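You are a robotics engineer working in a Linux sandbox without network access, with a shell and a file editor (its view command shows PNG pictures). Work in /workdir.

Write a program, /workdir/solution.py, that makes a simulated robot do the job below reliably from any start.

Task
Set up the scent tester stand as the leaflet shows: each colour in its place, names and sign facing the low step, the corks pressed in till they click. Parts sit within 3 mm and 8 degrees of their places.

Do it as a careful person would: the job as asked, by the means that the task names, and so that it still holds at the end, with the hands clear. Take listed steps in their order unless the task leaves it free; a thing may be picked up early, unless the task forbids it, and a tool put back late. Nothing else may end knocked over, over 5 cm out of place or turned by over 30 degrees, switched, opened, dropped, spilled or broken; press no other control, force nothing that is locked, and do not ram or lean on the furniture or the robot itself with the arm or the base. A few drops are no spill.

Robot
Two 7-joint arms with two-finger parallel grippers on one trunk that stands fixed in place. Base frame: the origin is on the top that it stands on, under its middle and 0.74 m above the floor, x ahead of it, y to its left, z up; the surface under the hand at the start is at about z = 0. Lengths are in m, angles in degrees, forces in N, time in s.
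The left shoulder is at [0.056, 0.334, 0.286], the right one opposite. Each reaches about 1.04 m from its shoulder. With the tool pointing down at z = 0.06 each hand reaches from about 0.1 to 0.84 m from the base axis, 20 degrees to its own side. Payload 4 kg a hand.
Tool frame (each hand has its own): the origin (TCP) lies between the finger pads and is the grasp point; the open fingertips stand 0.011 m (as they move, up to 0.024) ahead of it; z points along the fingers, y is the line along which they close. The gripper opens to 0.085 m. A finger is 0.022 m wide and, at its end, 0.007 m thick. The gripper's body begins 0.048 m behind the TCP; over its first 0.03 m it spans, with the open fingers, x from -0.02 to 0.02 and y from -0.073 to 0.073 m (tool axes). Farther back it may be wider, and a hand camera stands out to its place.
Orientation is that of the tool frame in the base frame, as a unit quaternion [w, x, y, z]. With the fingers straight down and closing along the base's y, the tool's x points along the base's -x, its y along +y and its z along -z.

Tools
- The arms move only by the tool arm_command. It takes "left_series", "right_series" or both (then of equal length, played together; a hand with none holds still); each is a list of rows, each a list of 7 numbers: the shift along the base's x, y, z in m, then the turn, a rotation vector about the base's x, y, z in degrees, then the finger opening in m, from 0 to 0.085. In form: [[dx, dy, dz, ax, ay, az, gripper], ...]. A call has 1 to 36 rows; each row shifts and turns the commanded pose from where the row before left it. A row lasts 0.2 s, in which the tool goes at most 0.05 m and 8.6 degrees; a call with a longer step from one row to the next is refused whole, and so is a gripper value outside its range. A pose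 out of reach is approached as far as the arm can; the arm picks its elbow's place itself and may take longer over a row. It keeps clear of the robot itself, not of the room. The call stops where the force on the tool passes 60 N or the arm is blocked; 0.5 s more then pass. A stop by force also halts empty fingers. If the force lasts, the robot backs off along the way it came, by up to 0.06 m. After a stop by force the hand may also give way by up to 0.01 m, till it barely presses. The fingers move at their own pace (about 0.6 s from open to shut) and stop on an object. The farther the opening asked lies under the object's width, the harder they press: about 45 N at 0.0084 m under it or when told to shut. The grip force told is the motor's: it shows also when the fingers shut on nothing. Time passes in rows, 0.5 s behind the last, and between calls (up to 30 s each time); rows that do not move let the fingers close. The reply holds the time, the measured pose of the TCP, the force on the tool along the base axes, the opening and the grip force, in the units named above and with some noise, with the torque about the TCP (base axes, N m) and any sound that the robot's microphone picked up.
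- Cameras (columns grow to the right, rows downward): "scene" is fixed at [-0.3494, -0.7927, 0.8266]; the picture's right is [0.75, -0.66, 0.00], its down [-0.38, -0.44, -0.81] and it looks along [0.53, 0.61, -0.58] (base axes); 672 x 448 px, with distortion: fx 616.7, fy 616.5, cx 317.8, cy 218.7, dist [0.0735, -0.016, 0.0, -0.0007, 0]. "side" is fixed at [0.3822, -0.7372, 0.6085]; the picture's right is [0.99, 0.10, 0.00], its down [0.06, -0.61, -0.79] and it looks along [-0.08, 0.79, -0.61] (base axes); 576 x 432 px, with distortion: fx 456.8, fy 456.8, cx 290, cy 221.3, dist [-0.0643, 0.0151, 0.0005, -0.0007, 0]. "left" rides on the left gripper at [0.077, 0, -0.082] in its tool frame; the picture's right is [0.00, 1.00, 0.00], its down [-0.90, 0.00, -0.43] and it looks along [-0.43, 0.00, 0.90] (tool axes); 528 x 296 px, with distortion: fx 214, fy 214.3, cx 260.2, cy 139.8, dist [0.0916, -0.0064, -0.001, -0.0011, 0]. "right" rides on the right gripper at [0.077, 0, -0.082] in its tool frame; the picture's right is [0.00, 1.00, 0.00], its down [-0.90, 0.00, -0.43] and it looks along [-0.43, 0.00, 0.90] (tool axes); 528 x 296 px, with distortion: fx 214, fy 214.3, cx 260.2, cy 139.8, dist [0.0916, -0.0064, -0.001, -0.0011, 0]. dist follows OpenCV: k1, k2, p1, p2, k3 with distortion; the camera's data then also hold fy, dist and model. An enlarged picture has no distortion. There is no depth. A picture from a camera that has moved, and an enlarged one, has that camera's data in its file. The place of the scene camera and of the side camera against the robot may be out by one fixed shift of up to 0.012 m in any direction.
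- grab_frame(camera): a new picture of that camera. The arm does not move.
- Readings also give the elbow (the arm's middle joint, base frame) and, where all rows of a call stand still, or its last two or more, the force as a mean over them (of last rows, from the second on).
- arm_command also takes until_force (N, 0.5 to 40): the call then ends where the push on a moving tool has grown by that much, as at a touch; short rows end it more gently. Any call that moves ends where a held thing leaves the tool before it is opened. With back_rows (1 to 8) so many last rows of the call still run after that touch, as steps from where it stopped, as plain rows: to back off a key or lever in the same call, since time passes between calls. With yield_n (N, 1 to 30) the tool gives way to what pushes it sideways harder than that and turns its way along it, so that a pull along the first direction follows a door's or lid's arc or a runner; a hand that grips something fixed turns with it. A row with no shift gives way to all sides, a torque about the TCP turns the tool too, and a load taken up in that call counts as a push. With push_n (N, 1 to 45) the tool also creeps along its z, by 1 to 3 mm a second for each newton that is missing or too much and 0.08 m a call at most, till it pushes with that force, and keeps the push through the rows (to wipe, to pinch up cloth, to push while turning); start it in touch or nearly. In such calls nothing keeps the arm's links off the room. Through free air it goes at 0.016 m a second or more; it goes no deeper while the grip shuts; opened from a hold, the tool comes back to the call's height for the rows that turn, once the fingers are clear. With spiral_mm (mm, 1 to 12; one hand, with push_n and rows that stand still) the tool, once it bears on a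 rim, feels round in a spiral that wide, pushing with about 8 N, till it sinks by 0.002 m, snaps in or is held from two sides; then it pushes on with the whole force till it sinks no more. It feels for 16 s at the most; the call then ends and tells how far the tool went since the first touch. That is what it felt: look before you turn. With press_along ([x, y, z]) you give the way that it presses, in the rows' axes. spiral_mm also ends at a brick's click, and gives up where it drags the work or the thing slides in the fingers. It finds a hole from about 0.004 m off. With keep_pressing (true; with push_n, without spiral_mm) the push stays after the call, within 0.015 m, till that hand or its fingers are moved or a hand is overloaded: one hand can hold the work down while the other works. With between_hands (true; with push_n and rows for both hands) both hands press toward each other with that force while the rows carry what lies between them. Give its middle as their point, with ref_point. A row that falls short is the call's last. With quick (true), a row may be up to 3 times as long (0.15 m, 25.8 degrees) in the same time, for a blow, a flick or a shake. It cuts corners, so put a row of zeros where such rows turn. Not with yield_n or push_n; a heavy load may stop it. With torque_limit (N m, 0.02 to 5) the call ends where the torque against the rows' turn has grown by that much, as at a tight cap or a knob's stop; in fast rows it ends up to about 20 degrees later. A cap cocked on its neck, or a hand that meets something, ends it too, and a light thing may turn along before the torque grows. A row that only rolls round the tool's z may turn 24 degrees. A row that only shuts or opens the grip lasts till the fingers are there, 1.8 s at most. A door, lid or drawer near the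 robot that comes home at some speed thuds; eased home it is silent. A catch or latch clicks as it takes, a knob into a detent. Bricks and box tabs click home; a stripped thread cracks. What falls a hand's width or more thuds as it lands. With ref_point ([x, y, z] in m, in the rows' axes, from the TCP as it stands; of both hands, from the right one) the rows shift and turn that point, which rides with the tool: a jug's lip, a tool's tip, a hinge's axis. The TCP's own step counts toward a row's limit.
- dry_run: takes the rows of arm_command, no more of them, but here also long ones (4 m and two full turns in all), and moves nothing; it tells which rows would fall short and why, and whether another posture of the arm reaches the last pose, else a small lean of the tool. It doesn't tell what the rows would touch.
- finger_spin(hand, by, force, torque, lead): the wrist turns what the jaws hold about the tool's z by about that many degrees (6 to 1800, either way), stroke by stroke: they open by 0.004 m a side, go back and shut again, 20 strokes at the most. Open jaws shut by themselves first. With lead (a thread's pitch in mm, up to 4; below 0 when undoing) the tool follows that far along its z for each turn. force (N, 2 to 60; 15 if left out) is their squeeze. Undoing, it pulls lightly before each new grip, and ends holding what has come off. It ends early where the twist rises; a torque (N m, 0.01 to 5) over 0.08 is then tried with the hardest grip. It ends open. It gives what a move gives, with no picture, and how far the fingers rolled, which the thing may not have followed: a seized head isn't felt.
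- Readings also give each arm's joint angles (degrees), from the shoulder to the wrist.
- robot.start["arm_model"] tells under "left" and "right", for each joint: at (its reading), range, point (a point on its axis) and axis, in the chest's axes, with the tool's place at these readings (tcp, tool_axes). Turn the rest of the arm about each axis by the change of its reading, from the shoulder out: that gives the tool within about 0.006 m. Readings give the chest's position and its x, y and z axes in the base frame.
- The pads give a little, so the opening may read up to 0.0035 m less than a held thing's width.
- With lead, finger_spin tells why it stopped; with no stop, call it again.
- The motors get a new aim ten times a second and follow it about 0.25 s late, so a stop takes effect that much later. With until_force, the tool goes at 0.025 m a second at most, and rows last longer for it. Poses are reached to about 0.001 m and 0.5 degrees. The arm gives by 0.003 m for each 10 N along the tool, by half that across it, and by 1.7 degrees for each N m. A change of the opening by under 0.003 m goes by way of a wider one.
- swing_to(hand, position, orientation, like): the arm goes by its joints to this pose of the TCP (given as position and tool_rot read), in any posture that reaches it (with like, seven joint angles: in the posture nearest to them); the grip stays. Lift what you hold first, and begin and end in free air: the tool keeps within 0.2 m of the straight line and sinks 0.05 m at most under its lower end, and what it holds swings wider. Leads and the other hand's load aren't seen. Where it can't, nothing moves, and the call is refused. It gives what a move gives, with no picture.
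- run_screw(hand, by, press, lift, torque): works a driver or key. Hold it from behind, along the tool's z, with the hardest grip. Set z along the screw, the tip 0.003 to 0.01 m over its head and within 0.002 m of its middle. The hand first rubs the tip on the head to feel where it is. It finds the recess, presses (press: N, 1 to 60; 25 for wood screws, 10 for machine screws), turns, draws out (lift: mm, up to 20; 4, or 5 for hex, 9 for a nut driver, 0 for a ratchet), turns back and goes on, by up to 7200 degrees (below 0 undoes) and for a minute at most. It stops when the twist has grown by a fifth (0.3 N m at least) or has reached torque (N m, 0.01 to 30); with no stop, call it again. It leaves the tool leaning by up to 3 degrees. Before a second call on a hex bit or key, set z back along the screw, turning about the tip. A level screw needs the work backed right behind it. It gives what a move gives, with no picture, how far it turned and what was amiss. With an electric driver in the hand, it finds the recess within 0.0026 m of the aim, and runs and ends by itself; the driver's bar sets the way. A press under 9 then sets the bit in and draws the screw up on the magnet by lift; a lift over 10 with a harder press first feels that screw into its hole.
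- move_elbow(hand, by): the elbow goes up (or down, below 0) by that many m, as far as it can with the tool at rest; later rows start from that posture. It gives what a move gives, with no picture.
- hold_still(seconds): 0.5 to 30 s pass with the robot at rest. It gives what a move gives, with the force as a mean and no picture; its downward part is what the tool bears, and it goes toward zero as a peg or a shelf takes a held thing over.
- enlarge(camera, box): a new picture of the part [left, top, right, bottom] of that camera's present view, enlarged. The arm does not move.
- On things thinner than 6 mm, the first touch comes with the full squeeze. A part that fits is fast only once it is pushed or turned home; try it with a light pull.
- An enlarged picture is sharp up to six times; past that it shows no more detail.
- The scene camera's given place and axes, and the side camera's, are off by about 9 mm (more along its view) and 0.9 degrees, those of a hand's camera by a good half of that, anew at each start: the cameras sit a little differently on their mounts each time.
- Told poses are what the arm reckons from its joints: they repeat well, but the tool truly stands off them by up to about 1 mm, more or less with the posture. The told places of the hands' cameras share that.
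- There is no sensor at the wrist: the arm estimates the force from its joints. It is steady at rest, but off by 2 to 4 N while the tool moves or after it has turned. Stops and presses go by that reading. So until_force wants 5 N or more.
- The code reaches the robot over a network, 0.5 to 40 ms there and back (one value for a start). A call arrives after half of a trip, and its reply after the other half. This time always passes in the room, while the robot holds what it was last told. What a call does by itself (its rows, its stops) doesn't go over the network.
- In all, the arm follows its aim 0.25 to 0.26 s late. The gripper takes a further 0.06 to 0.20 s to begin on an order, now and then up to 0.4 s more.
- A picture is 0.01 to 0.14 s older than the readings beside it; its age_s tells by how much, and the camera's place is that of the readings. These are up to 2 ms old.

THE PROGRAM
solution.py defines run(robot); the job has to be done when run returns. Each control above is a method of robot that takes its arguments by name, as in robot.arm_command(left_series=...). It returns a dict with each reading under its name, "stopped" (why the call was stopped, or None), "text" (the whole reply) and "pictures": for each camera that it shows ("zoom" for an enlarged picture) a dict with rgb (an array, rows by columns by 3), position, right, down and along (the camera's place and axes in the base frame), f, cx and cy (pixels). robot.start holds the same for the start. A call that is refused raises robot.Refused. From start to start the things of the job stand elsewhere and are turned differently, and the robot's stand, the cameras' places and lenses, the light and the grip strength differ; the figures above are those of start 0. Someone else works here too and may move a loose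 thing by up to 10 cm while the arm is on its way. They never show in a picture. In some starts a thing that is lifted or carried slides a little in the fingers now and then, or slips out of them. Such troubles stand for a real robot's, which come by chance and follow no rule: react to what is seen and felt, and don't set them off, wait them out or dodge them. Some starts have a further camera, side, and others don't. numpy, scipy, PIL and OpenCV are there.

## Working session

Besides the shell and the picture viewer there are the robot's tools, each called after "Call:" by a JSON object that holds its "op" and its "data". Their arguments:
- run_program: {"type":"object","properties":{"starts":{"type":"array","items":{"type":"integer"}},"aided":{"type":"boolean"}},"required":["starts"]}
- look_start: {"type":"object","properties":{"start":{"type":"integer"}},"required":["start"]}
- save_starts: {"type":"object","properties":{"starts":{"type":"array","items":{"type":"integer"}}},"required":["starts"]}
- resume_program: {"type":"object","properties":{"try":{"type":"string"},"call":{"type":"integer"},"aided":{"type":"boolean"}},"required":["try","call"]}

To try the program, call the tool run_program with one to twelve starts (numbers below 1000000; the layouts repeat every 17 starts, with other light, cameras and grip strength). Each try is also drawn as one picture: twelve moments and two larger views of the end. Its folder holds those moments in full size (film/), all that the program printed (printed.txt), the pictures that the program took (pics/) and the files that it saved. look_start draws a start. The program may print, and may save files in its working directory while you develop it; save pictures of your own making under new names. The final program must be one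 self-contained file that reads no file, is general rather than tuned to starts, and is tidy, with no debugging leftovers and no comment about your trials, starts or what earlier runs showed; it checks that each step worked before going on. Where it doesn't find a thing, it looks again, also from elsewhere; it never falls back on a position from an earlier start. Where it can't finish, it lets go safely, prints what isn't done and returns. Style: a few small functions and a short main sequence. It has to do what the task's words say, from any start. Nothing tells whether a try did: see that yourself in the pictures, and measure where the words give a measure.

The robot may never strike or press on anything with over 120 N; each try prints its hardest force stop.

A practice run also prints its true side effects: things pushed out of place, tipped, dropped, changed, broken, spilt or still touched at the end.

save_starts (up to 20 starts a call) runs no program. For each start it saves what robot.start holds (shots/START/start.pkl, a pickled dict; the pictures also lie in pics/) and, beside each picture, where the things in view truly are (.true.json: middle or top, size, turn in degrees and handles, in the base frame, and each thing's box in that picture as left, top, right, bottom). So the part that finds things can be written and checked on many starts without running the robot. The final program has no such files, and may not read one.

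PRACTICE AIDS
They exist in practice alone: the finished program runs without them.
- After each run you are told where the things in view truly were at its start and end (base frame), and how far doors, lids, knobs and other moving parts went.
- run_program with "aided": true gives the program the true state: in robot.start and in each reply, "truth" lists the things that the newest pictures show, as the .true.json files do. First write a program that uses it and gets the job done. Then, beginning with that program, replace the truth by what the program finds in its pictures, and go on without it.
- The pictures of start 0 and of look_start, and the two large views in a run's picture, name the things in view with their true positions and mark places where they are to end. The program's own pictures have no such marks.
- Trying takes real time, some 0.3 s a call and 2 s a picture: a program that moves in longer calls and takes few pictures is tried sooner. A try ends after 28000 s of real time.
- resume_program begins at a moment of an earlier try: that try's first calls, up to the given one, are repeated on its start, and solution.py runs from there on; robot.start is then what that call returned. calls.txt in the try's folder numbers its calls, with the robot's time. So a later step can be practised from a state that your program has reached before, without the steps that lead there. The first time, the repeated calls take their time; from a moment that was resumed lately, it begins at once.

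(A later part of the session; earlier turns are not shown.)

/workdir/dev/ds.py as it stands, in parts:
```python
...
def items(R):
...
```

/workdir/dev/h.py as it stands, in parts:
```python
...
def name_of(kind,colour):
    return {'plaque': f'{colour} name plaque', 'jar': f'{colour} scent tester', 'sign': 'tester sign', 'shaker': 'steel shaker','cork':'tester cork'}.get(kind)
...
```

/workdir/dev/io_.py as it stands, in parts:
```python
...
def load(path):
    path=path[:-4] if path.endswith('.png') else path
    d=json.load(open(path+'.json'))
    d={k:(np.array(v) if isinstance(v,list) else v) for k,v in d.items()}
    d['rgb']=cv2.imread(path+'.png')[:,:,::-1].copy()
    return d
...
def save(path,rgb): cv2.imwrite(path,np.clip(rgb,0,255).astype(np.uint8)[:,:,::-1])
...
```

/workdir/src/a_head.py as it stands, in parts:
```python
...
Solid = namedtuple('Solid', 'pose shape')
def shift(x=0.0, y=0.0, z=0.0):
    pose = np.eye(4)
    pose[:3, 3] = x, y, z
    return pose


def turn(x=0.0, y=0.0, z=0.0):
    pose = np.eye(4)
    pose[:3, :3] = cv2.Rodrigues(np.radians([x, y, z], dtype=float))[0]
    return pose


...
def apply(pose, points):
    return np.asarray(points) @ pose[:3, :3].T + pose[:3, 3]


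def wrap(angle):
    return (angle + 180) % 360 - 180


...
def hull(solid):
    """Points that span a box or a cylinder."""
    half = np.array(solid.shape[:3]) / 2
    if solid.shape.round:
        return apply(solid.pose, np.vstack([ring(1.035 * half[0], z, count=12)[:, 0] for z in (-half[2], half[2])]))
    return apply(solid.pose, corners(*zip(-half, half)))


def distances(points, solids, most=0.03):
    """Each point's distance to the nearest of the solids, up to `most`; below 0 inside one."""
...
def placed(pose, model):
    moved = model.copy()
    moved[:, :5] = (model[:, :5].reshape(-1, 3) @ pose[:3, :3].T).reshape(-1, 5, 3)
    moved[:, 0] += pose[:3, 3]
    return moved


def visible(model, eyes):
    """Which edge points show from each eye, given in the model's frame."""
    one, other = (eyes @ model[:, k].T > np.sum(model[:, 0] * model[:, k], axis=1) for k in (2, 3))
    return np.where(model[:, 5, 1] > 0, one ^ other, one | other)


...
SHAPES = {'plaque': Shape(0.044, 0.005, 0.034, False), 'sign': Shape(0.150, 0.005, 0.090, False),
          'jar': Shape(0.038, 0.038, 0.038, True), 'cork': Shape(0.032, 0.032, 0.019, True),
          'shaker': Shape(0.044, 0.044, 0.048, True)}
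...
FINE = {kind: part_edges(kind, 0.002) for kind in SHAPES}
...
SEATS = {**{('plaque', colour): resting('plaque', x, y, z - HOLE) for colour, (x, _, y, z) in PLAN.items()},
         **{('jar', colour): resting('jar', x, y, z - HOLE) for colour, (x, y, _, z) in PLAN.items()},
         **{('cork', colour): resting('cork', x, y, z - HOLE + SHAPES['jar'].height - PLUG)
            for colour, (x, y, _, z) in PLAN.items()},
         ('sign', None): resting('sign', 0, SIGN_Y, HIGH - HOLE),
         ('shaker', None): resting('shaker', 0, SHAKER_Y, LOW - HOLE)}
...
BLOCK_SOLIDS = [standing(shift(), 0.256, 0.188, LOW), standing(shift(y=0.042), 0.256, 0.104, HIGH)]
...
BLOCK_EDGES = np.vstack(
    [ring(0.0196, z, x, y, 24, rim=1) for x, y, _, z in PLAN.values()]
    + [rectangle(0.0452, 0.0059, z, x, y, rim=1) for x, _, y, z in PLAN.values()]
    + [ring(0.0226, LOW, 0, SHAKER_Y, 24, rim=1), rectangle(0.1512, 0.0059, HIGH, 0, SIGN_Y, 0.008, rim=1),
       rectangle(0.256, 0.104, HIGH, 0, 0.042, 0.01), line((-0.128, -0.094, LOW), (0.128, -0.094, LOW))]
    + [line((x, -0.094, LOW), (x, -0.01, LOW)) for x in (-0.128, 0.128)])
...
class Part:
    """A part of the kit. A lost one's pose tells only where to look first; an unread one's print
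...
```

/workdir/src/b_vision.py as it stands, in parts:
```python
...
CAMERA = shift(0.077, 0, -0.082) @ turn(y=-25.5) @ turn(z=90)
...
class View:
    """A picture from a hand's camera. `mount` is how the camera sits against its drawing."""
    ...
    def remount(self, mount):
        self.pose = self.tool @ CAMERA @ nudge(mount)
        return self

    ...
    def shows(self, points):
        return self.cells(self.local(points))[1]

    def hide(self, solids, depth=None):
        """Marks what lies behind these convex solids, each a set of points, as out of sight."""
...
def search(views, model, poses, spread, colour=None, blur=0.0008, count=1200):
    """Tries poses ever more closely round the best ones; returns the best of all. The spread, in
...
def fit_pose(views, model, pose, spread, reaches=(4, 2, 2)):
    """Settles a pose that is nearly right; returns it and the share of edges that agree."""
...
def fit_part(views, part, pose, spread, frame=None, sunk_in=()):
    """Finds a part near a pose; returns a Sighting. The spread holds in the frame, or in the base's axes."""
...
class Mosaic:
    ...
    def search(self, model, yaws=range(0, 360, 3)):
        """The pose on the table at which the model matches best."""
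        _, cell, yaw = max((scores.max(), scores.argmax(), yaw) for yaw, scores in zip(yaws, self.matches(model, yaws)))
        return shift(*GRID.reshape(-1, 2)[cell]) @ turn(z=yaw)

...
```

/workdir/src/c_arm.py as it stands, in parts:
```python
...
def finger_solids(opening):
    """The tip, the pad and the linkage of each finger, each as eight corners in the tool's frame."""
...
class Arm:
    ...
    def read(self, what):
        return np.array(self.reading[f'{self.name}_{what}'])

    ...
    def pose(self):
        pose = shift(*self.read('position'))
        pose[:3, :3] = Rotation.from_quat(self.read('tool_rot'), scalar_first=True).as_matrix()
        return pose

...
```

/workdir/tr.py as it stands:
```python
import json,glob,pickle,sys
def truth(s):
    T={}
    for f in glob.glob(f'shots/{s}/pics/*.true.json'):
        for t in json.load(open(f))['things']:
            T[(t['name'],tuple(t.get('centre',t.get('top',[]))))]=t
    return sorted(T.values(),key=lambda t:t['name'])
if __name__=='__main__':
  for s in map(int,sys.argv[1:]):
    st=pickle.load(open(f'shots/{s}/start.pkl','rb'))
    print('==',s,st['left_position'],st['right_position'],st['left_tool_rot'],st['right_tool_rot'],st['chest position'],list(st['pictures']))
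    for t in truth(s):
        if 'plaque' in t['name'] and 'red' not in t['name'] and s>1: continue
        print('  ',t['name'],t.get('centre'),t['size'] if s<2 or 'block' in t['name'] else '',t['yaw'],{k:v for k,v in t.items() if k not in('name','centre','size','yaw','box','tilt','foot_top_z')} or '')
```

Call:
{"op": "run_program", "data": {"starts": [30,31,32,33,34]}}

```text
start 30: the program ran to its end; ended at 1084 s after 622 calls; force stops 0; side effects: none; picture: runs/024_start30/film.png
truly, at the start (base frame, m): stepped tester block middle [0.35, 0.01, 0.023], turned 97.0 degrees; red scent tester middle [0.243, -0.266, 0.019], turned 65.0 degrees; red name plaque middle [0.329, 0.284, 0.023], turned -89.0 degrees; blue scent tester middle [0.155, -0.071, 0.019], turned 33.0 degrees; blue name plaque middle [0.384, 0.345, 0.023], turned -89.0 degrees; green scent tester middle [0.411, -0.253, 0.019], turned -72.0 degrees; green name plaque middle [0.328, 0.404, 0.023], turned -89.0 degrees; yellow scent tester middle [0.482, -0.232, 0.019], turned 60.0 degrees; yellow name plaque middle [0.384, 0.285, 0.023], turned -89.0 degrees; black scent tester middle [0.339, -0.219, 0.019], turned -16.0 degrees; black name plaque middle [0.329, 0.344, 0.023], turned -89.0 degrees; purple scent tester middle [0.187, 0.027, 0.019], turned 152.0 degrees; purple name plaque middle [0.383, 0.405, 0.023], turned -89.0 degrees; tester sign middle [0.439, 0.345, 0.051], turned -89.0 degrees; steel shaker middle [0.171, 0.159, 0.024], turned 116.0 degrees; tester cork middle [0.139, -0.313, 0.01], turned -19.0 degrees
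truly, at the end (base frame, m): stepped tester block middle [0.35, 0.01, 0.023], turned 97.0 degrees; red scent tester middle [0.32, -0.088, 0.055], turned 43.0 degrees; red name plaque middle [0.36, -0.082, 0.053], turned 98.0 degrees; blue scent tester middle [0.311, -0.027, 0.055], turned 55.0 degrees; blue name plaque middle [0.351, -0.021, 0.053], turned 97.0 degrees; green scent tester middle [0.303, 0.036, 0.055], turned -64.0 degrees; green name plaque middle [0.343, 0.041, 0.053], turned 97.0 degrees; yellow scent tester middle [0.295, 0.097, 0.055], turned 67.0 degrees; yellow name plaque middle [0.335, 0.102, 0.053], turned 97.0 degrees; black scent tester middle [0.401, -0.062, 0.031], turned -9.0 degrees; black name plaque middle [0.441, -0.056, 0.029], turned 98.0 degrees; purple scent tester middle [0.38, 0.093, 0.031], turned -171.0 degrees; purple name plaque middle [0.421, 0.099, 0.029], turned 97.0 degrees; tester sign middle [0.27, -0.001, 0.081], turned 98.0 degrees; steel shaker middle [0.397, 0.016, 0.036], turned 78.0 degrees; tester cork middle [0.295, 0.097, 0.077], turned 63.0 degrees

start 31: the program ran to its end; ended at 1911 s after 850 calls; force stops 0; side effects: none; picture: runs/024_start31/film.png
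truly, at the start (base frame, m): stepped tester block middle [0.337, 0.047, 0.023], turned -92.0 degrees; red scent tester middle [0.612, -0.316, 0.019], turned -9.0 degrees; red name plaque middle [0.236, 0.242, 0.023], turned -89.0 degrees; blue scent tester middle [0.405, -0.206, 0.019], turned 85.0 degrees; blue name plaque middle [0.29, 0.303, 0.023], turned -89.0 degrees; green scent tester middle [0.503, -0.238, 0.019], turned 26.0 degrees; green name plaque middle [0.234, 0.362, 0.023], turned -89.0 degrees; yellow scent tester middle [0.12, -0.096, 0.019], turned -167.0 degrees; yellow name plaque middle [0.291, 0.243, 0.023], turned -89.0 degrees; black scent tester middle [0.478, -0.014, 0.019], turned 131.0 degrees; black name plaque middle [0.235, 0.302, 0.023], turned -89.0 degrees; purple scent tester middle [0.178, 0.002, 0.019], turned 47.0 degrees; purple name plaque middle [0.289, 0.363, 0.023], turned -89.0 degrees; tester sign middle [0.345, 0.304, 0.051], turned -89.0 degrees; steel shaker middle [0.136, 0.103, 0.024], turned 117.0 degrees; tester cork middle [0.249, -0.146, 0.01], turned -121.0 degrees
truly, at the end (base frame, m): stepped tester block middle [0.337, 0.047, 0.023], turned -92.0 degrees; red scent tester middle [0.383, 0.139, 0.055], turned 79.0 degrees; red name plaque middle [0.343, 0.14, 0.053], turned -92.0 degrees; blue scent tester middle [0.381, 0.077, 0.055], turned 128.0 degrees; blue name plaque middle [0.341, 0.079, 0.053], turned -92.0 degrees; green scent tester middle [0.379, 0.015, 0.055], turned 69.0 degrees; green name plaque middle [0.339, 0.015, 0.053], turned -92.0 degrees; yellow scent tester middle [0.377, -0.047, 0.055], turned -125.0 degrees; yellow name plaque middle [0.337, -0.046, 0.053], turned -92.0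 degrees; black scent tester middle [0.299, 0.126, 0.031], turned 130.0 degrees; black name plaque middle [0.259, 0.128, 0.029], turned -92.0 degrees; purple scent tester middle [0.294, -0.029, 0.031], turned 75.0 degrees; purple name plaque middle [0.254, -0.029, 0.029], turned -92.0 degrees; tester sign middle [0.418, 0.045, 0.081], turned -91.0 degrees; steel shaker middle [0.291, 0.049, 0.036], turned 71.0 degrees; tester cork middle [0.381, 0.077, 0.077], turned -94.0 degrees

start 32: the program ran to its end; ended at 1144 s after 649 calls; force stops 0; side effects: none; picture: runs/024_start32/film.png
truly, at the start (base frame, m): stepped tester block middle [0.289, 0.174, 0.023], turned 178.0 degrees; red scent tester middle [0.187, -0.076, 0.019], turned 128.0 degrees; red name plaque middle [0.283, 0.376, 0.023], turned -102.0 degrees; blue scent tester middle [0.222, -0.341, 0.019], turned 173.0 degrees; blue name plaque middle [0.349, 0.424, 0.023], turned -102.0 degrees; green scent tester middle [0.383, -0.117, 0.019], turned -17.0 degrees; green name plaque middle [0.307, 0.494, 0.023], turned -102.0 degrees; yellow scent tester middle [0.144, -0.221, 0.019], turned -24.0 degrees; yellow name plaque middle [0.336, 0.365, 0.023], turned -102.0 degrees; black scent tester middle [0.501, -0.131, 0.019], turned 56.0 degrees; black name plaque middle [0.295, 0.435, 0.023], turned -102.0 degrees; purple scent tester middle [0.253, -0.201, 0.019], turned -169.0 degrees; purple name plaque middle [0.361, 0.482, 0.023], turned -102.0 degrees; tester sign middle [0.403, 0.412, 0.051], turned -102.0 degrees; steel shaker middle [0.183, 0.433, 0.024], turned -8.0 degrees; tester cork middle [0.273, 0.008, 0.01], turned 10.0 degrees
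truly, at the end (base frame, m): stepped tester block middle [0.289, 0.174, 0.023], turned 178.0 degrees; red scent tester middle [0.38, 0.127, 0.055], turned 81.0 degrees; red name plaque middle [0.382, 0.167, 0.053], turned 178.0 degrees; blue scent tester middle [0.319, 0.13, 0.055], turned -174.0 degrees; blue name plaque middle [0.32, 0.17, 0.053], turned 178.0 degrees; green scent tester middle [0.256, 0.133, 0.055], turned -4.0 degrees; green name plaque middle [0.257, 0.172, 0.053], turned 178.0 degrees; yellow scent tester middle [0.194, 0.135, 0.055], turned -26.0 degrees; yellow name plaque middle [0.195, 0.175, 0.053], turned 178.0 degrees; black scent tester middle [0.369, 0.212, 0.031], turned 2.0 degrees; black name plaque middle [0.369, 0.252, 0.029], turned 178.0 degrees; purple scent tester middle [0.212, 0.218, 0.031], turned -172.0 degrees; purple name plaque middle [0.214, 0.258, 0.029], turned 178.0 degrees; tester sign middle [0.286, 0.093, 0.081], turned 178.0 degrees; steel shaker middle [0.291, 0.222, 0.036], turned -25.0 degrees; tester cork middle [0.319, 0.13, 0.077], turned 7.0 degrees

start 33: the program ran to its end; ended at 844 s after 556 calls; force stops 0; side effects: none; picture: runs/024_start33/film.png
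truly, at the start (base frame, m): stepped tester block middle [0.328, 0.135, 0.023], turned -92.0 degrees; red scent tester middle [0.305, -0.316, 0.019], turned -77.0 degrees; red name plaque middle [0.354, 0.379, 0.023], turned -92.0 degrees; blue scent tester middle [0.089, -0.021, 0.019], turned 127.0 degrees; blue name plaque middle [0.41, 0.437, 0.023], turned -92.0 degrees; green scent tester middle [0.423, -0.315, 0.019], turned 50.0 degrees; green name plaque middle [0.357, 0.499, 0.023], turned -92.0 degrees; yellow scent tester middle [0.479, -0.028, 0.019], turned 68.0 degrees; yellow name plaque middle [0.408, 0.377, 0.023], turned -92.0 degrees; black scent tester middle [0.197, -0.067, 0.019], turned 79.0 degrees; black name plaque middle [0.355, 0.439, 0.023], turned -92.0 degrees; purple scent tester middle [0.157, -0.171, 0.019], turned -140.0 degrees; purple name plaque middle [0.412, 0.497, 0.023], turned -92.0 degrees; tester sign middle [0.465, 0.435, 0.051], turned -92.0 degrees; tester cork middle [0.561, -0.23, 0.01], turned -96.0 degrees; tester cork middle [0.407, -0.083, 0.01], turned 8.0 degrees
truly, at the end (base frame, m): stepped tester block middle [0.328, 0.135, 0.023], turned -92.0 degrees; red scent tester middle [0.375, 0.226, 0.055], turned -4.0 degrees; red name plaque middle [0.334, 0.229, 0.053], turned -92.0 degrees; blue scent tester middle [0.372, 0.165, 0.055], turned 125.0 degrees; blue name plaque middle [0.333, 0.167, 0.053], turned -92.0 degrees; green scent tester middle [0.37, 0.103, 0.055], turned 78.0 degrees; green name plaque middle [0.33, 0.104, 0.053], turned -92.0 degrees; yellow scent tester middle [0.368, 0.041, 0.055], turned 82.0 degrees; yellow name plaque middle [0.328, 0.043, 0.053], turned -92.0 degrees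; black scent tester middle [0.29, 0.214, 0.031], turned 47.0 degrees; black name plaque middle [0.25, 0.217, 0.029], turned -92.0 degrees; purple scent tester middle [0.284, 0.059, 0.031], turned -82.0 degrees; purple name plaque middle [0.244, 0.061, 0.029], turned -92.0 degrees; tester sign middle [0.409, 0.133, 0.081], turned -92.0 degrees; steel shaker middle [0.281, 0.137, 0.036], turned -36.0 degrees; tester cork middle [0.284, 0.059, 0.053], turned -52.0 degrees

start 34: the program ran to its end; ended at 1107 s after 660 calls; force stops 0; side effects: none; picture: runs/024_start34/film.png
truly, at the start (base frame, m): stepped tester block middle [0.344, 0.03, 0.023], turned -90.0 degrees; red scent tester middle [0.132, -0.232, 0.019], turned 7.0 degrees; red name plaque middle [0.327, 0.266, 0.023], turned -106.0 degrees; blue scent tester middle [0.433, -0.348, 0.019], turned 1.0 degrees; blue name plaque middle [0.396, 0.309, 0.023], turned -106.0 degrees; green scent tester middle [0.366, -0.213, 0.019], turned 103.0 degrees; green name plaque middle [0.36, 0.382, 0.023], turned -106.0 degrees; yellow scent tester middle [0.153, -0.075, 0.019], turned -146.0 degrees; yellow name plaque middle [0.38, 0.251, 0.023], turned -106.0 degrees; black scent tester middle [0.166, -0.335, 0.019], turned -105.0 degrees; black name plaque middle [0.343, 0.324, 0.023], turned -106.0 degrees; purple scent tester middle [0.432, -0.159, 0.019], turned -146.0 degrees; purple name plaque middle [0.413, 0.367, 0.023], turned -106.0 degrees; tester sign middle [0.449, 0.294, 0.051], turned -106.0 degrees; steel shaker middle [0.112, 0.205, 0.024], turned -23.0 degrees; tester cork middle [0.224, -0.162, 0.01], turned -127.0 degrees
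truly, at the end (base frame, m): stepped tester block middle [0.344, 0.03, 0.023], turned -90.0 degrees; red scent tester middle [0.387, 0.123, 0.055], turned 21.0 degrees; red name plaque middle [0.347, 0.124, 0.053], turned -90.0 degrees; blue scent tester middle [0.387, 0.062, 0.055], turned 32.0 degrees; blue name plaque middle [0.347, 0.06, 0.053], turned -90.0 degrees; green scent tester middle [0.387, -0.001, 0.055], turned 133.0 degrees; green name plaque middle [0.347, -0.001, 0.053], turned -90.0 degrees; yellow scent tester middle [0.387, -0.063, 0.055], turned -176.0 degrees; yellow name plaque middle [0.347, -0.062, 0.053], turned -90.0 degrees; black scent tester middle [0.304, 0.108, 0.031], turned -90.0 degrees; black name plaque middle [0.263, 0.109, 0.029], turned -90.0 degrees; purple scent tester middle [0.303, -0.047, 0.031], turned -131.0 degrees; purple name plaque middle [0.263, -0.048, 0.029], turned -90.0 degrees; tester sign middle [0.425, 0.03, 0.081], turned -90.0 degrees; steel shaker middle [0.298, 0.031, 0.036], turned -37.0 degrees; tester cork middle [0.387, 0.123, 0.077], turned -82.0 degrees
```

```bash
cd /workdir; ls runs/024_start31 runs/024_start31/film; wc -c runs/024_*/printed.txt; head -5 runs/024_start31/calls.txt; grep -c -i snap runs/024_*/calls.txt; ls runs/024_start31/pics | tail -8
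```

```text
runs/024_start31:
calls.txt
film
film.png
pics
printed.txt
solution.py

runs/024_start31/film:
00_0s.png
01_50s.png
02_87s.png
03_160s.png
04_254s.png
05_410s.png
06_579s.png
07_857s.png
08_1214s.png
09_1416s.png
10_1655s.png
11_1911s.png
0 runs/024_start30/printed.txt
0 runs/024_start31/printed.txt
0 runs/024_start32/printed.txt
0 runs/024_start33/printed.txt
0 runs/024_start34/printed.txt
0 total
1 8.1 s swing_to
2 8.8 s swing_to
3 11.4 s swing_to
4 19.0 s swing_to
5 25.0 s swing_to
runs/024_start30/calls.txt:0
runs/024_start31/calls.txt:0
runs/024_start32/calls.txt:0
runs/024_start33/calls.txt:0
runs/024_start34/calls.txt:0
895_zoom.json
895_zoom.png
898_zoom.json
898_zoom.png
901_zoom.json
901_zoom.png
904_zoom.json
904_zoom.png
```

```bash
cd /workdir && cat runs/024_start31/pics/904_zoom.json; echo; cat > dev/verify.py <<'E'
# checks the end of clean runs: true offsets from the seats, and the corks' heights in the last pictures
exec(open('/workdir/dev/h.py').read())
import json
from PIL import Image
def parse(line):
    return [(n.strip(),np.array(eval(p)),float(t)) for n,p,t in re.findall(r'([a-z ]+) middle (\[.*?\]), turned (-?[\d.]+)',line)]
for line in open(sys.argv[1]):
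    run,rest=line.split(' ',1); T=parse(rest); _,c,yaw=T[0]; block=shift(c[0],c[1])@turn(z=yaw)
    # the block's told turn is rounded to a degree: refine it from the jars
    jars=[(apply(block,SEATS[('jar',n.split()[0])][:3,3])-c,p-c) for n,p,t in T if 'scent' in n]
    yaw+=np.degrees(sum(np.cross(a,b)[2] for a,b in jars)/sum(a[:2]@a[:2] for a,b in jars)); block=shift(c[0],c[1])@turn(z=yaw)
    worst=[]
    for n,p,t in T[1:]:
        keys=[k for k in SEATS if name_of(*k)==n]
        d=min(norm(apply(block,SEATS[k][:3,3])-p) for k in keys)
        worst.append((round(d*1000,1),0 if SHAPES[keys[0][0]].round else round(abs(wrap(t-yaw)),1),n))
    parts=[Part(k,'tan' if k=='cork' else col,block@s) for (k,col),s in SEATS.items()]
    views=[];ims=[]
    for f in sorted(glob.glob(f'/workdir/runs/{run}/pics/*_zoom.json'),key=lambda f:int(os.path.basename(f).split('_')[0]))[-7:]:
        d=json.load(open(f)); d['rgb']=np.array(Image.open(f[:-4]+'png').convert('RGB')); P=np.eye(4)
        P[:3,:4]=np.array([d['right'],d['down'],d['along'],d['position']]).T
        v=View(d,P@inv(CAMERA),np.zeros(6),np.ones(3)*150); ims.append(d['rgb'])
        own=[p for p in parts if p.kind!='cork']
        model=np.vstack([placed(block,BLOCK_EDGES)]+[placed(p.pose,FINE[p.kind]) for p in own])
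        model=model[distances(model[:,0],[Solid(block@a,b) for a,b in BLOCK_SOLIDS]+[p.solid for p in parts])>-0.0008]
        model=model[visible(model,v.pose[:3,3])]
        v.hide([apply(v.tool,q) for q in finger_solids(0.085)],0)
        c0=shift(*c); M=placed(inv(c0),model)
        best=search([v],M,c0[None],(8,8,8,1,1,1),blur=0.0012,count=1500)
        best,share=fit_pose([v],M,best,(1,1,1,0.5,0.5,0.5),(6,4,2,2))
        v.tool=c0@inv(best)@v.tool; v.remount(np.zeros(6))
        if share>0.4: views.append(v)
    dz={}
    for p,(k,col) in zip(parts,SEATS):
        if k!='cork': continue
        vs=[]
        for v in views:
            w=View(v.data,v.tool,np.zeros(6),v.white).hide([apply(v.tool,q) for q in finger_solids(0.085)],0).hide([hull(o.solid) for o in parts if o.kind in('sign','shaker')])
            if w.shows(apply(p.pose,FINE['cork'][:,0])).mean()>0.5: vs.append(w)
        if vs:
            s=fit_part(vs,Part('cork',None,p.pose),p.pose,(0.7,0.7,6,0,0,0)); dz[col]=(round((s.pose-p.pose)[2,3]*1000,1).item(),round(s.mean,2).item(),len(vs))
    print(run,len(T),'worst mm',max(worst)[0],max(worst)[2],'worst deg',max(w[1] for w in worst),'| cork dz',dz,flush=True)
    Image.fromarray(np.hstack([cv2.resize(i,(400,224),interpolation=cv2.INTER_AREA) for i in ims[-4:]])).save(f'/tmp/end_{run}.png')
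E
cat > /tmp/ends.txt <<'E'
024_start30 stepped tester block middle [0.35, 0.01, 0.023], turned 97.0 degrees; red scent tester middle [0.32, -0.088, 0.055], turned 43.0 degrees; red name plaque middle [0.36, -0.082, 0.053], turned 98.0 degrees; blue scent tester middle [0.311, -0.027, 0.055], turned 55.0 degrees; blue name plaque middle [0.351, -0.021, 0.053], turned 97.0 degrees; green scent tester middle [0.303, 0.036, 0.055], turned -64.0 degrees; green name plaque middle [0.343, 0.041, 0.053], turned 97.0 degrees; yellow scent tester middle [0.295, 0.097, 0.055], turned 67.0 degrees; yellow name plaque middle [0.335, 0.102, 0.053], turned 97.0 degrees; black scent tester middle [0.401, -0.062, 0.031], turned -9.0 degrees; black name plaque middle [0.441, -0.056, 0.029], turned 98.0 degrees; purple scent tester middle [0.38, 0.093, 0.031], turned -171.0 degrees; purple name plaque middle [0.421, 0.099, 0.029], turned 97.0 degrees; tester sign middle [0.27, -0.001, 0.081], turned 98.0 degrees; steel shaker middle [0.397, 0.016, 0.036], turned 78.0 degrees; tester cork middle [0.295, 0.097, 0.077], turned 63.0 degrees
024_start31 stepped tester block middle [0.337, 0.047, 0.023], turned -92.0 degrees; red scent tester middle [0.383, 0.139, 0.055], turned 79.0 degrees; red name plaque middle [0.343, 0.14, 0.053], turned -92.0 degrees; blue scent tester middle [0.381, 0.077, 0.055], turned 128.0 degrees; blue name plaque middle [0.341, 0.079, 0.053], turned -92.0 degrees; green scent tester middle [0.379, 0.015, 0.055], turned 69.0 degrees; green name plaque middle [0.339, 0.015, 0.053], turned -92.0 degrees; yellow scent tester middle [0.377, -0.047, 0.055], turned -125.0 degrees; yellow name plaque middle [0.337, -0.046, 0.053], turned -92.0 degrees; black scent tester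 middle [0.299, 0.126, 0.031], turned 130.0 degrees; black name plaque middle [0.259, 0.128, 0.029], turned -92.0 degrees; purple scent tester middle [0.294, -0.029, 0.031], turned 75.0 degrees; purple name plaque middle [0.254, -0.029, 0.029], turned -92.0 degrees; tester sign middle [0.418, 0.045, 0.081], turned -91.0 degrees; steel shaker middle [0.291, 0.049, 0.036], turned 71.0 degrees; tester cork middle [0.381, 0.077, 0.077], turned -94.0 degrees
024_start32 stepped tester block middle [0.289, 0.174, 0.023], turned 178.0 degrees; red scent tester middle [0.38, 0.127, 0.055], turned 81.0 degrees; red name plaque middle [0.382, 0.167, 0.053], turned 178.0 degrees; blue scent tester middle [0.319, 0.13, 0.055], turned -174.0 degrees; blue name plaque middle [0.32, 0.17, 0.053], turned 178.0 degrees; green scent tester middle [0.256, 0.133, 0.055], turned -4.0 degrees; green name plaque middle [0.257, 0.172, 0.053], turned 178.0 degrees; yellow scent tester middle [0.194, 0.135, 0.055], turned -26.0 degrees; yellow name plaque middle [0.195, 0.175, 0.053], turned 178.0 degrees; black scent tester middle [0.369, 0.212, 0.031], turned 2.0 degrees; black name plaque middle [0.369, 0.252, 0.029], turned 178.0 degrees; purple scent tester middle [0.212, 0.218, 0.031], turned -172.0 degrees; purple name plaque middle [0.214, 0.258, 0.029], turned 178.0 degrees; tester sign middle [0.286, 0.093, 0.081], turned 178.0 degrees; steel shaker middle [0.291, 0.222, 0.036], turned -25.0 degrees; tester cork middle [0.319, 0.13, 0.077], turned 7.0 degrees
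024_start33 stepped tester block middle [0.328, 0.135, 0.023], turned -92.0 degrees; red scent tester middle [0.375, 0.226, 0.055], turned -4.0 degrees; red name plaque middle [0.334, 0.229, 0.053], turned -92.0 degrees; blue scent tester middle [0.372, 0.165, 0.055], turned 125.0 degrees; blue name plaque middle [0.333, 0.167, 0.053], turned -92.0 degrees; green scent tester middle [0.37, 0.103, 0.055], turned 78.0 degrees; green name plaque middle [0.33, 0.104, 0.053], turned -92.0 degrees; yellow scent tester middle [0.368, 0.041, 0.055], turned 82.0 degrees; yellow name plaque middle [0.328, 0.043, 0.053], turned -92.0 degrees; black scent tester middle [0.29, 0.214, 0.031], turned 47.0 degrees; black name plaque middle [0.25, 0.217, 0.029], turned -92.0 degrees; purple scent tester middle [0.284, 0.059, 0.031], turned -82.0 degrees; purple name plaque middle [0.244, 0.061, 0.029], turned -92.0 degrees; tester sign middle [0.409, 0.133, 0.081], turned -92.0 degrees; steel shaker middle [0.281, 0.137, 0.036], turned -36.0 degrees; tester cork middle [0.284, 0.059, 0.053], turned -52.0 degrees
024_start34 stepped tester block middle [0.344, 0.03, 0.023], turned -90.0 degrees; red scent tester middle [0.387, 0.123, 0.055], turned 21.0 degrees; red name plaque middle [0.347, 0.124, 0.053], turned -90.0 degrees; blue scent tester middle [0.387, 0.062, 0.055], turned 32.0 degrees; blue name plaque middle [0.347, 0.06, 0.053], turned -90.0 degrees; green scent tester middle [0.387, -0.001, 0.055], turned 133.0 degrees; green name plaque middle [0.347, -0.001, 0.053], turned -90.0 degrees; yellow scent tester middle [0.387, -0.063, 0.055], turned -176.0 degrees; yellow name plaque middle [0.347, -0.062, 0.053], turned -90.0 degrees; black scent tester middle [0.304, 0.108, 0.031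], turned -90.0 degrees; black name plaque middle [0.263, 0.109, 0.029], turned -90.0 degrees; purple scent tester middle [0.303, -0.047, 0.031], turned -131.0 degrees; purple name plaque middle [0.263, -0.048, 0.029], turned -90.0 degrees; tester sign middle [0.425, 0.03, 0.081], turned -90.0 degrees; steel shaker middle [0.298, 0.031, 0.036], turned -37.0 degrees; tester cork middle [0.387, 0.123, 0.077], turned -82.0 degrees
E
timeout 550 python3 dev/verify.py /tmp/ends.txt && python3 -c "
from PIL import Image; import numpy as np,glob
Image.fromarray(np.vstack([np.array(Image.open(f)) for f in sorted(glob.glob('/tmp/end_024*.png'))])).save('/tmp/ends.png')"
```

```text
{"position": [0.2619, 0.041, 0.2725], "right": [-0.0248, 0.9997, 0.0047], "down": [0.9016, 0.0202, 0.4322], "along": [0.432, 0.015, -0.9018], "f": 351.7, "cx": 263.7, "cy": 78.0, "age_s": 0.078}
024_start30 16 worst mm 1.4 purple name plaque worst deg 0.6 | cork dz {'red': (0.4, 0.65, 3), 'blue': (0.7, 0.75, 3), 'green': (0.5, 0.74, 3), 'yellow': (0.2, 0.69, 4), 'black': (0.5, 0.55, 5), 'purple': (0.4, 0.74, 5)}
024_start31 16 worst mm 1.1 blue name plaque worst deg 0.8 | cork dz {'red': (0.9, 0.63, 3), 'blue': (0.9, 0.72, 3), 'green': (0.9, 0.74, 4), 'yellow': (0.9, 0.67, 4), 'black': (0.5, 0.7, 4), 'purple': (1.0, 0.59, 4)}
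024_start32 16 worst mm 1.3 black name plaque worst deg 0.3 | cork dz {'red': (0.5, 0.59, 2), 'blue': (0.3, 0.73, 3), 'green': (0.2, 0.69, 3), 'yellow': (0.3, 0.6, 3), 'black': (0.5, 0.72, 7), 'purple': (0.6, 0.69, 4)}
024_start33 16 worst mm 1.4 blue name plaque worst deg 0.1 | cork dz {'red': (0.3, 0.61, 3), 'blue': (0.3, 0.75, 3), 'green': (0.1, 0.69, 3), 'yellow': (0.2, 0.64, 4), 'black': (0.5, 0.53, 6), 'purple': (0.6, 0.72, 4)}
024_start34 16 worst mm 1.4 steel shaker worst deg 0.1 | cork dz {'red': (0.5, 0.62, 4), 'blue': (0.6, 0.72, 4), 'green': (0.5, 0.74, 4), 'yellow': (0.6, 0.66, 3), 'black': (0.4, 0.55, 4), 'purple': (0.7, 0.72, 5)}
```

View /tmp/ends.png

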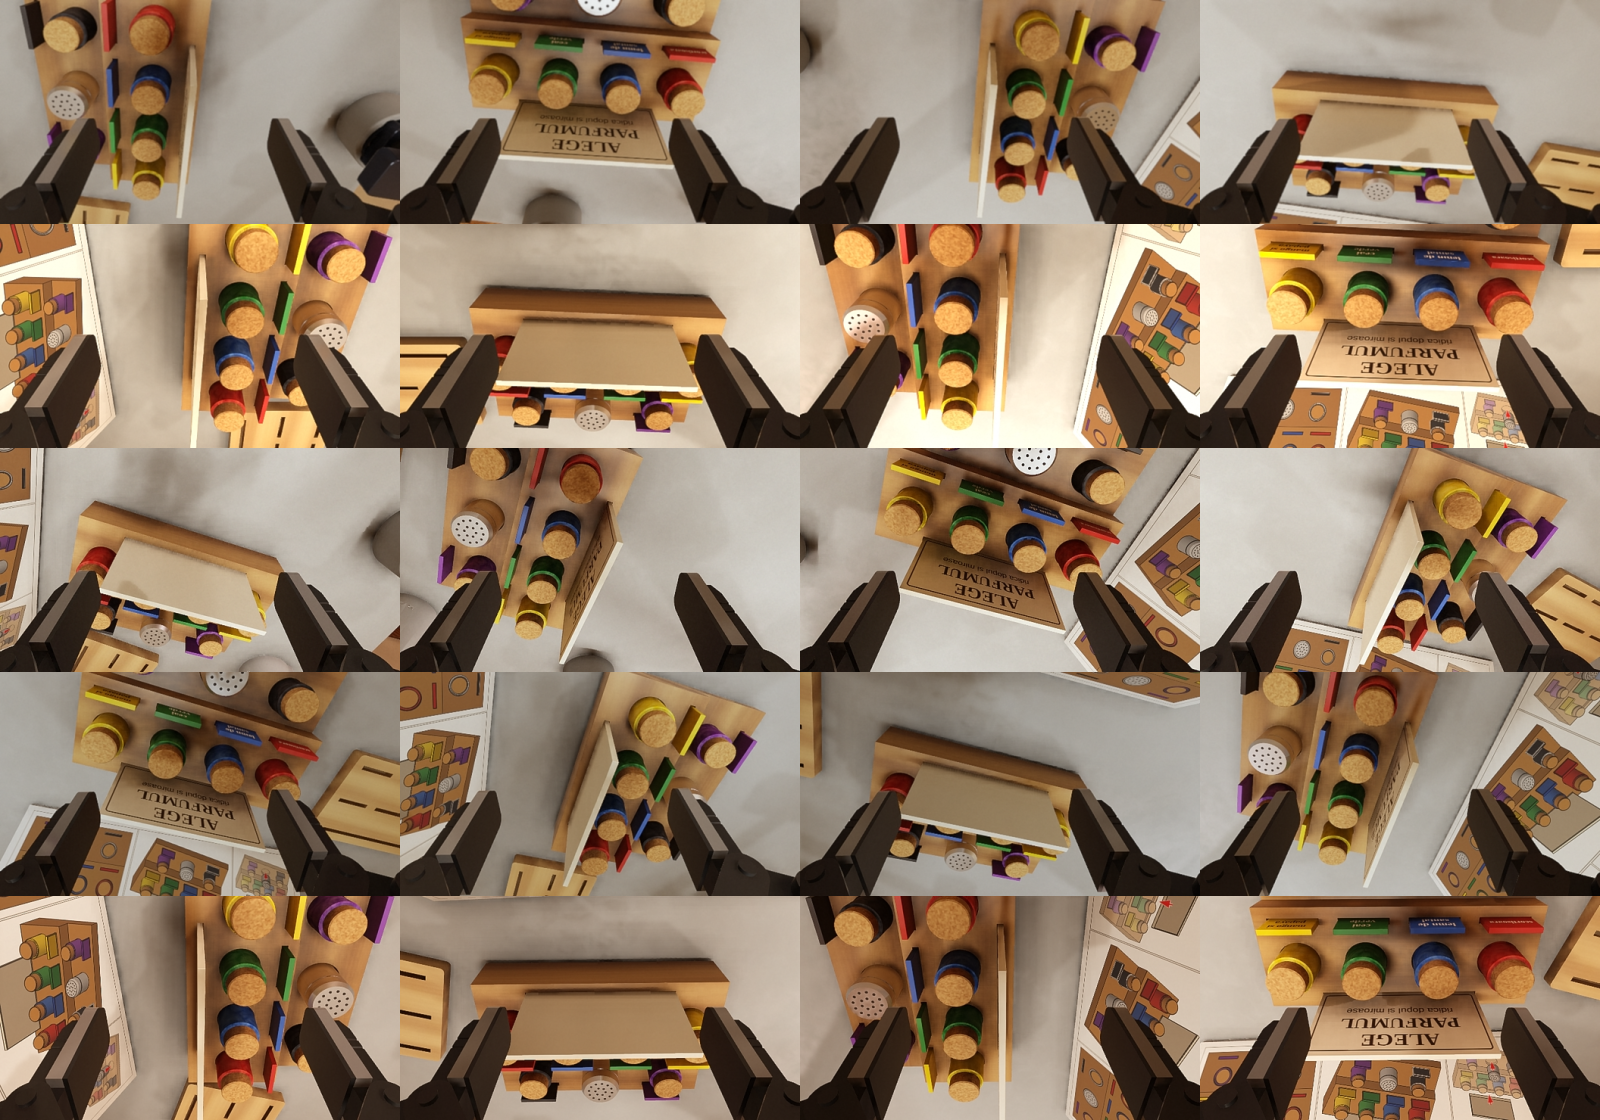

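```bash
cd /workdir && cat > dev/story.py <<'E'
# the searches of a clean run, with the two close pictures before each and the first one after
import sys,glob,os,re,cv2,numpy as np
from PIL import Image
rows=[]
for run in sys.argv[1:]:
    calls=[l.split() for l in open(f'runs/{run}/calls.txt')]
    pics=sorted(glob.glob(f'runs/{run}/pics/*.png'),key=lambda f:int(os.path.basename(f).split('_')[0]))
    pics=[p for p in pics if not os.path.basename(p).startswith('000')]
    looks=[i for i,c in enumerate(calls) if c[3] in('enlarge','grab_frame')]
    assert len(pics)==len(looks),(len(pics),len(looks))
    kinds=''.join(calls[i][3][0] for i in looks)
    for m in list(re.finditer('g+',kinds))[2:]:
        a,b=m.span(); ia=looks[a]; prev=looks[a-1]
        print(run,'search at',calls[ia][1],'s;',b-a,'views; calls since last look:',''.join(c[3][0] for c in calls[prev+1:ia]))
        ims=[cv2.resize(np.array(Image.open(pics[k]).convert('RGB')),(320,180),interpolation=cv2.INTER_AREA) for k in (a-2,a-1,a,b,b+1)]
        cv2.putText(ims[0],f'{run[4:]} {calls[ia][1]}s',(3,16),0,0.55,(255,0,0),2); rows.append(np.hstack(ims))
    print(run,kinds.count('e'),'close looks')
Image.fromarray(np.vstack(rows)).save('/tmp/story.png')
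E
python3 dev/story.py 024_start30 024_start31 024_start32 024_start33 024_start34
```

```text
024_start30 search at 686.1 s; 4 views; calls since last look: aaaaaash
024_start30 128 close looks
024_start31 search at 114.9 s; 4 views; calls since last look: ash
024_start31 search at 270.2 s; 4 views; calls since last look: assh
024_start31 search at 366.3 s; 4 views; calls since last look: ash
024_start31 search at 521.6 s; 4 views; calls since last look: assh
024_start31 search at 616.9 s; 4 views; calls since last look: ash
024_start31 search at 807.0 s; 8 views; calls since last look: assh
024_start31 search at 1022.4 s; 8 views; calls since last look: ash
024_start31 163 close looks
024_start32 search at 328.8 s; 4 views; calls since last look: ash
024_start32 search at 617.1 s; 4 views; calls since last look: ssssash
024_start32 129 close looks
024_start33 115 close looks
024_start34 139 close looks
```

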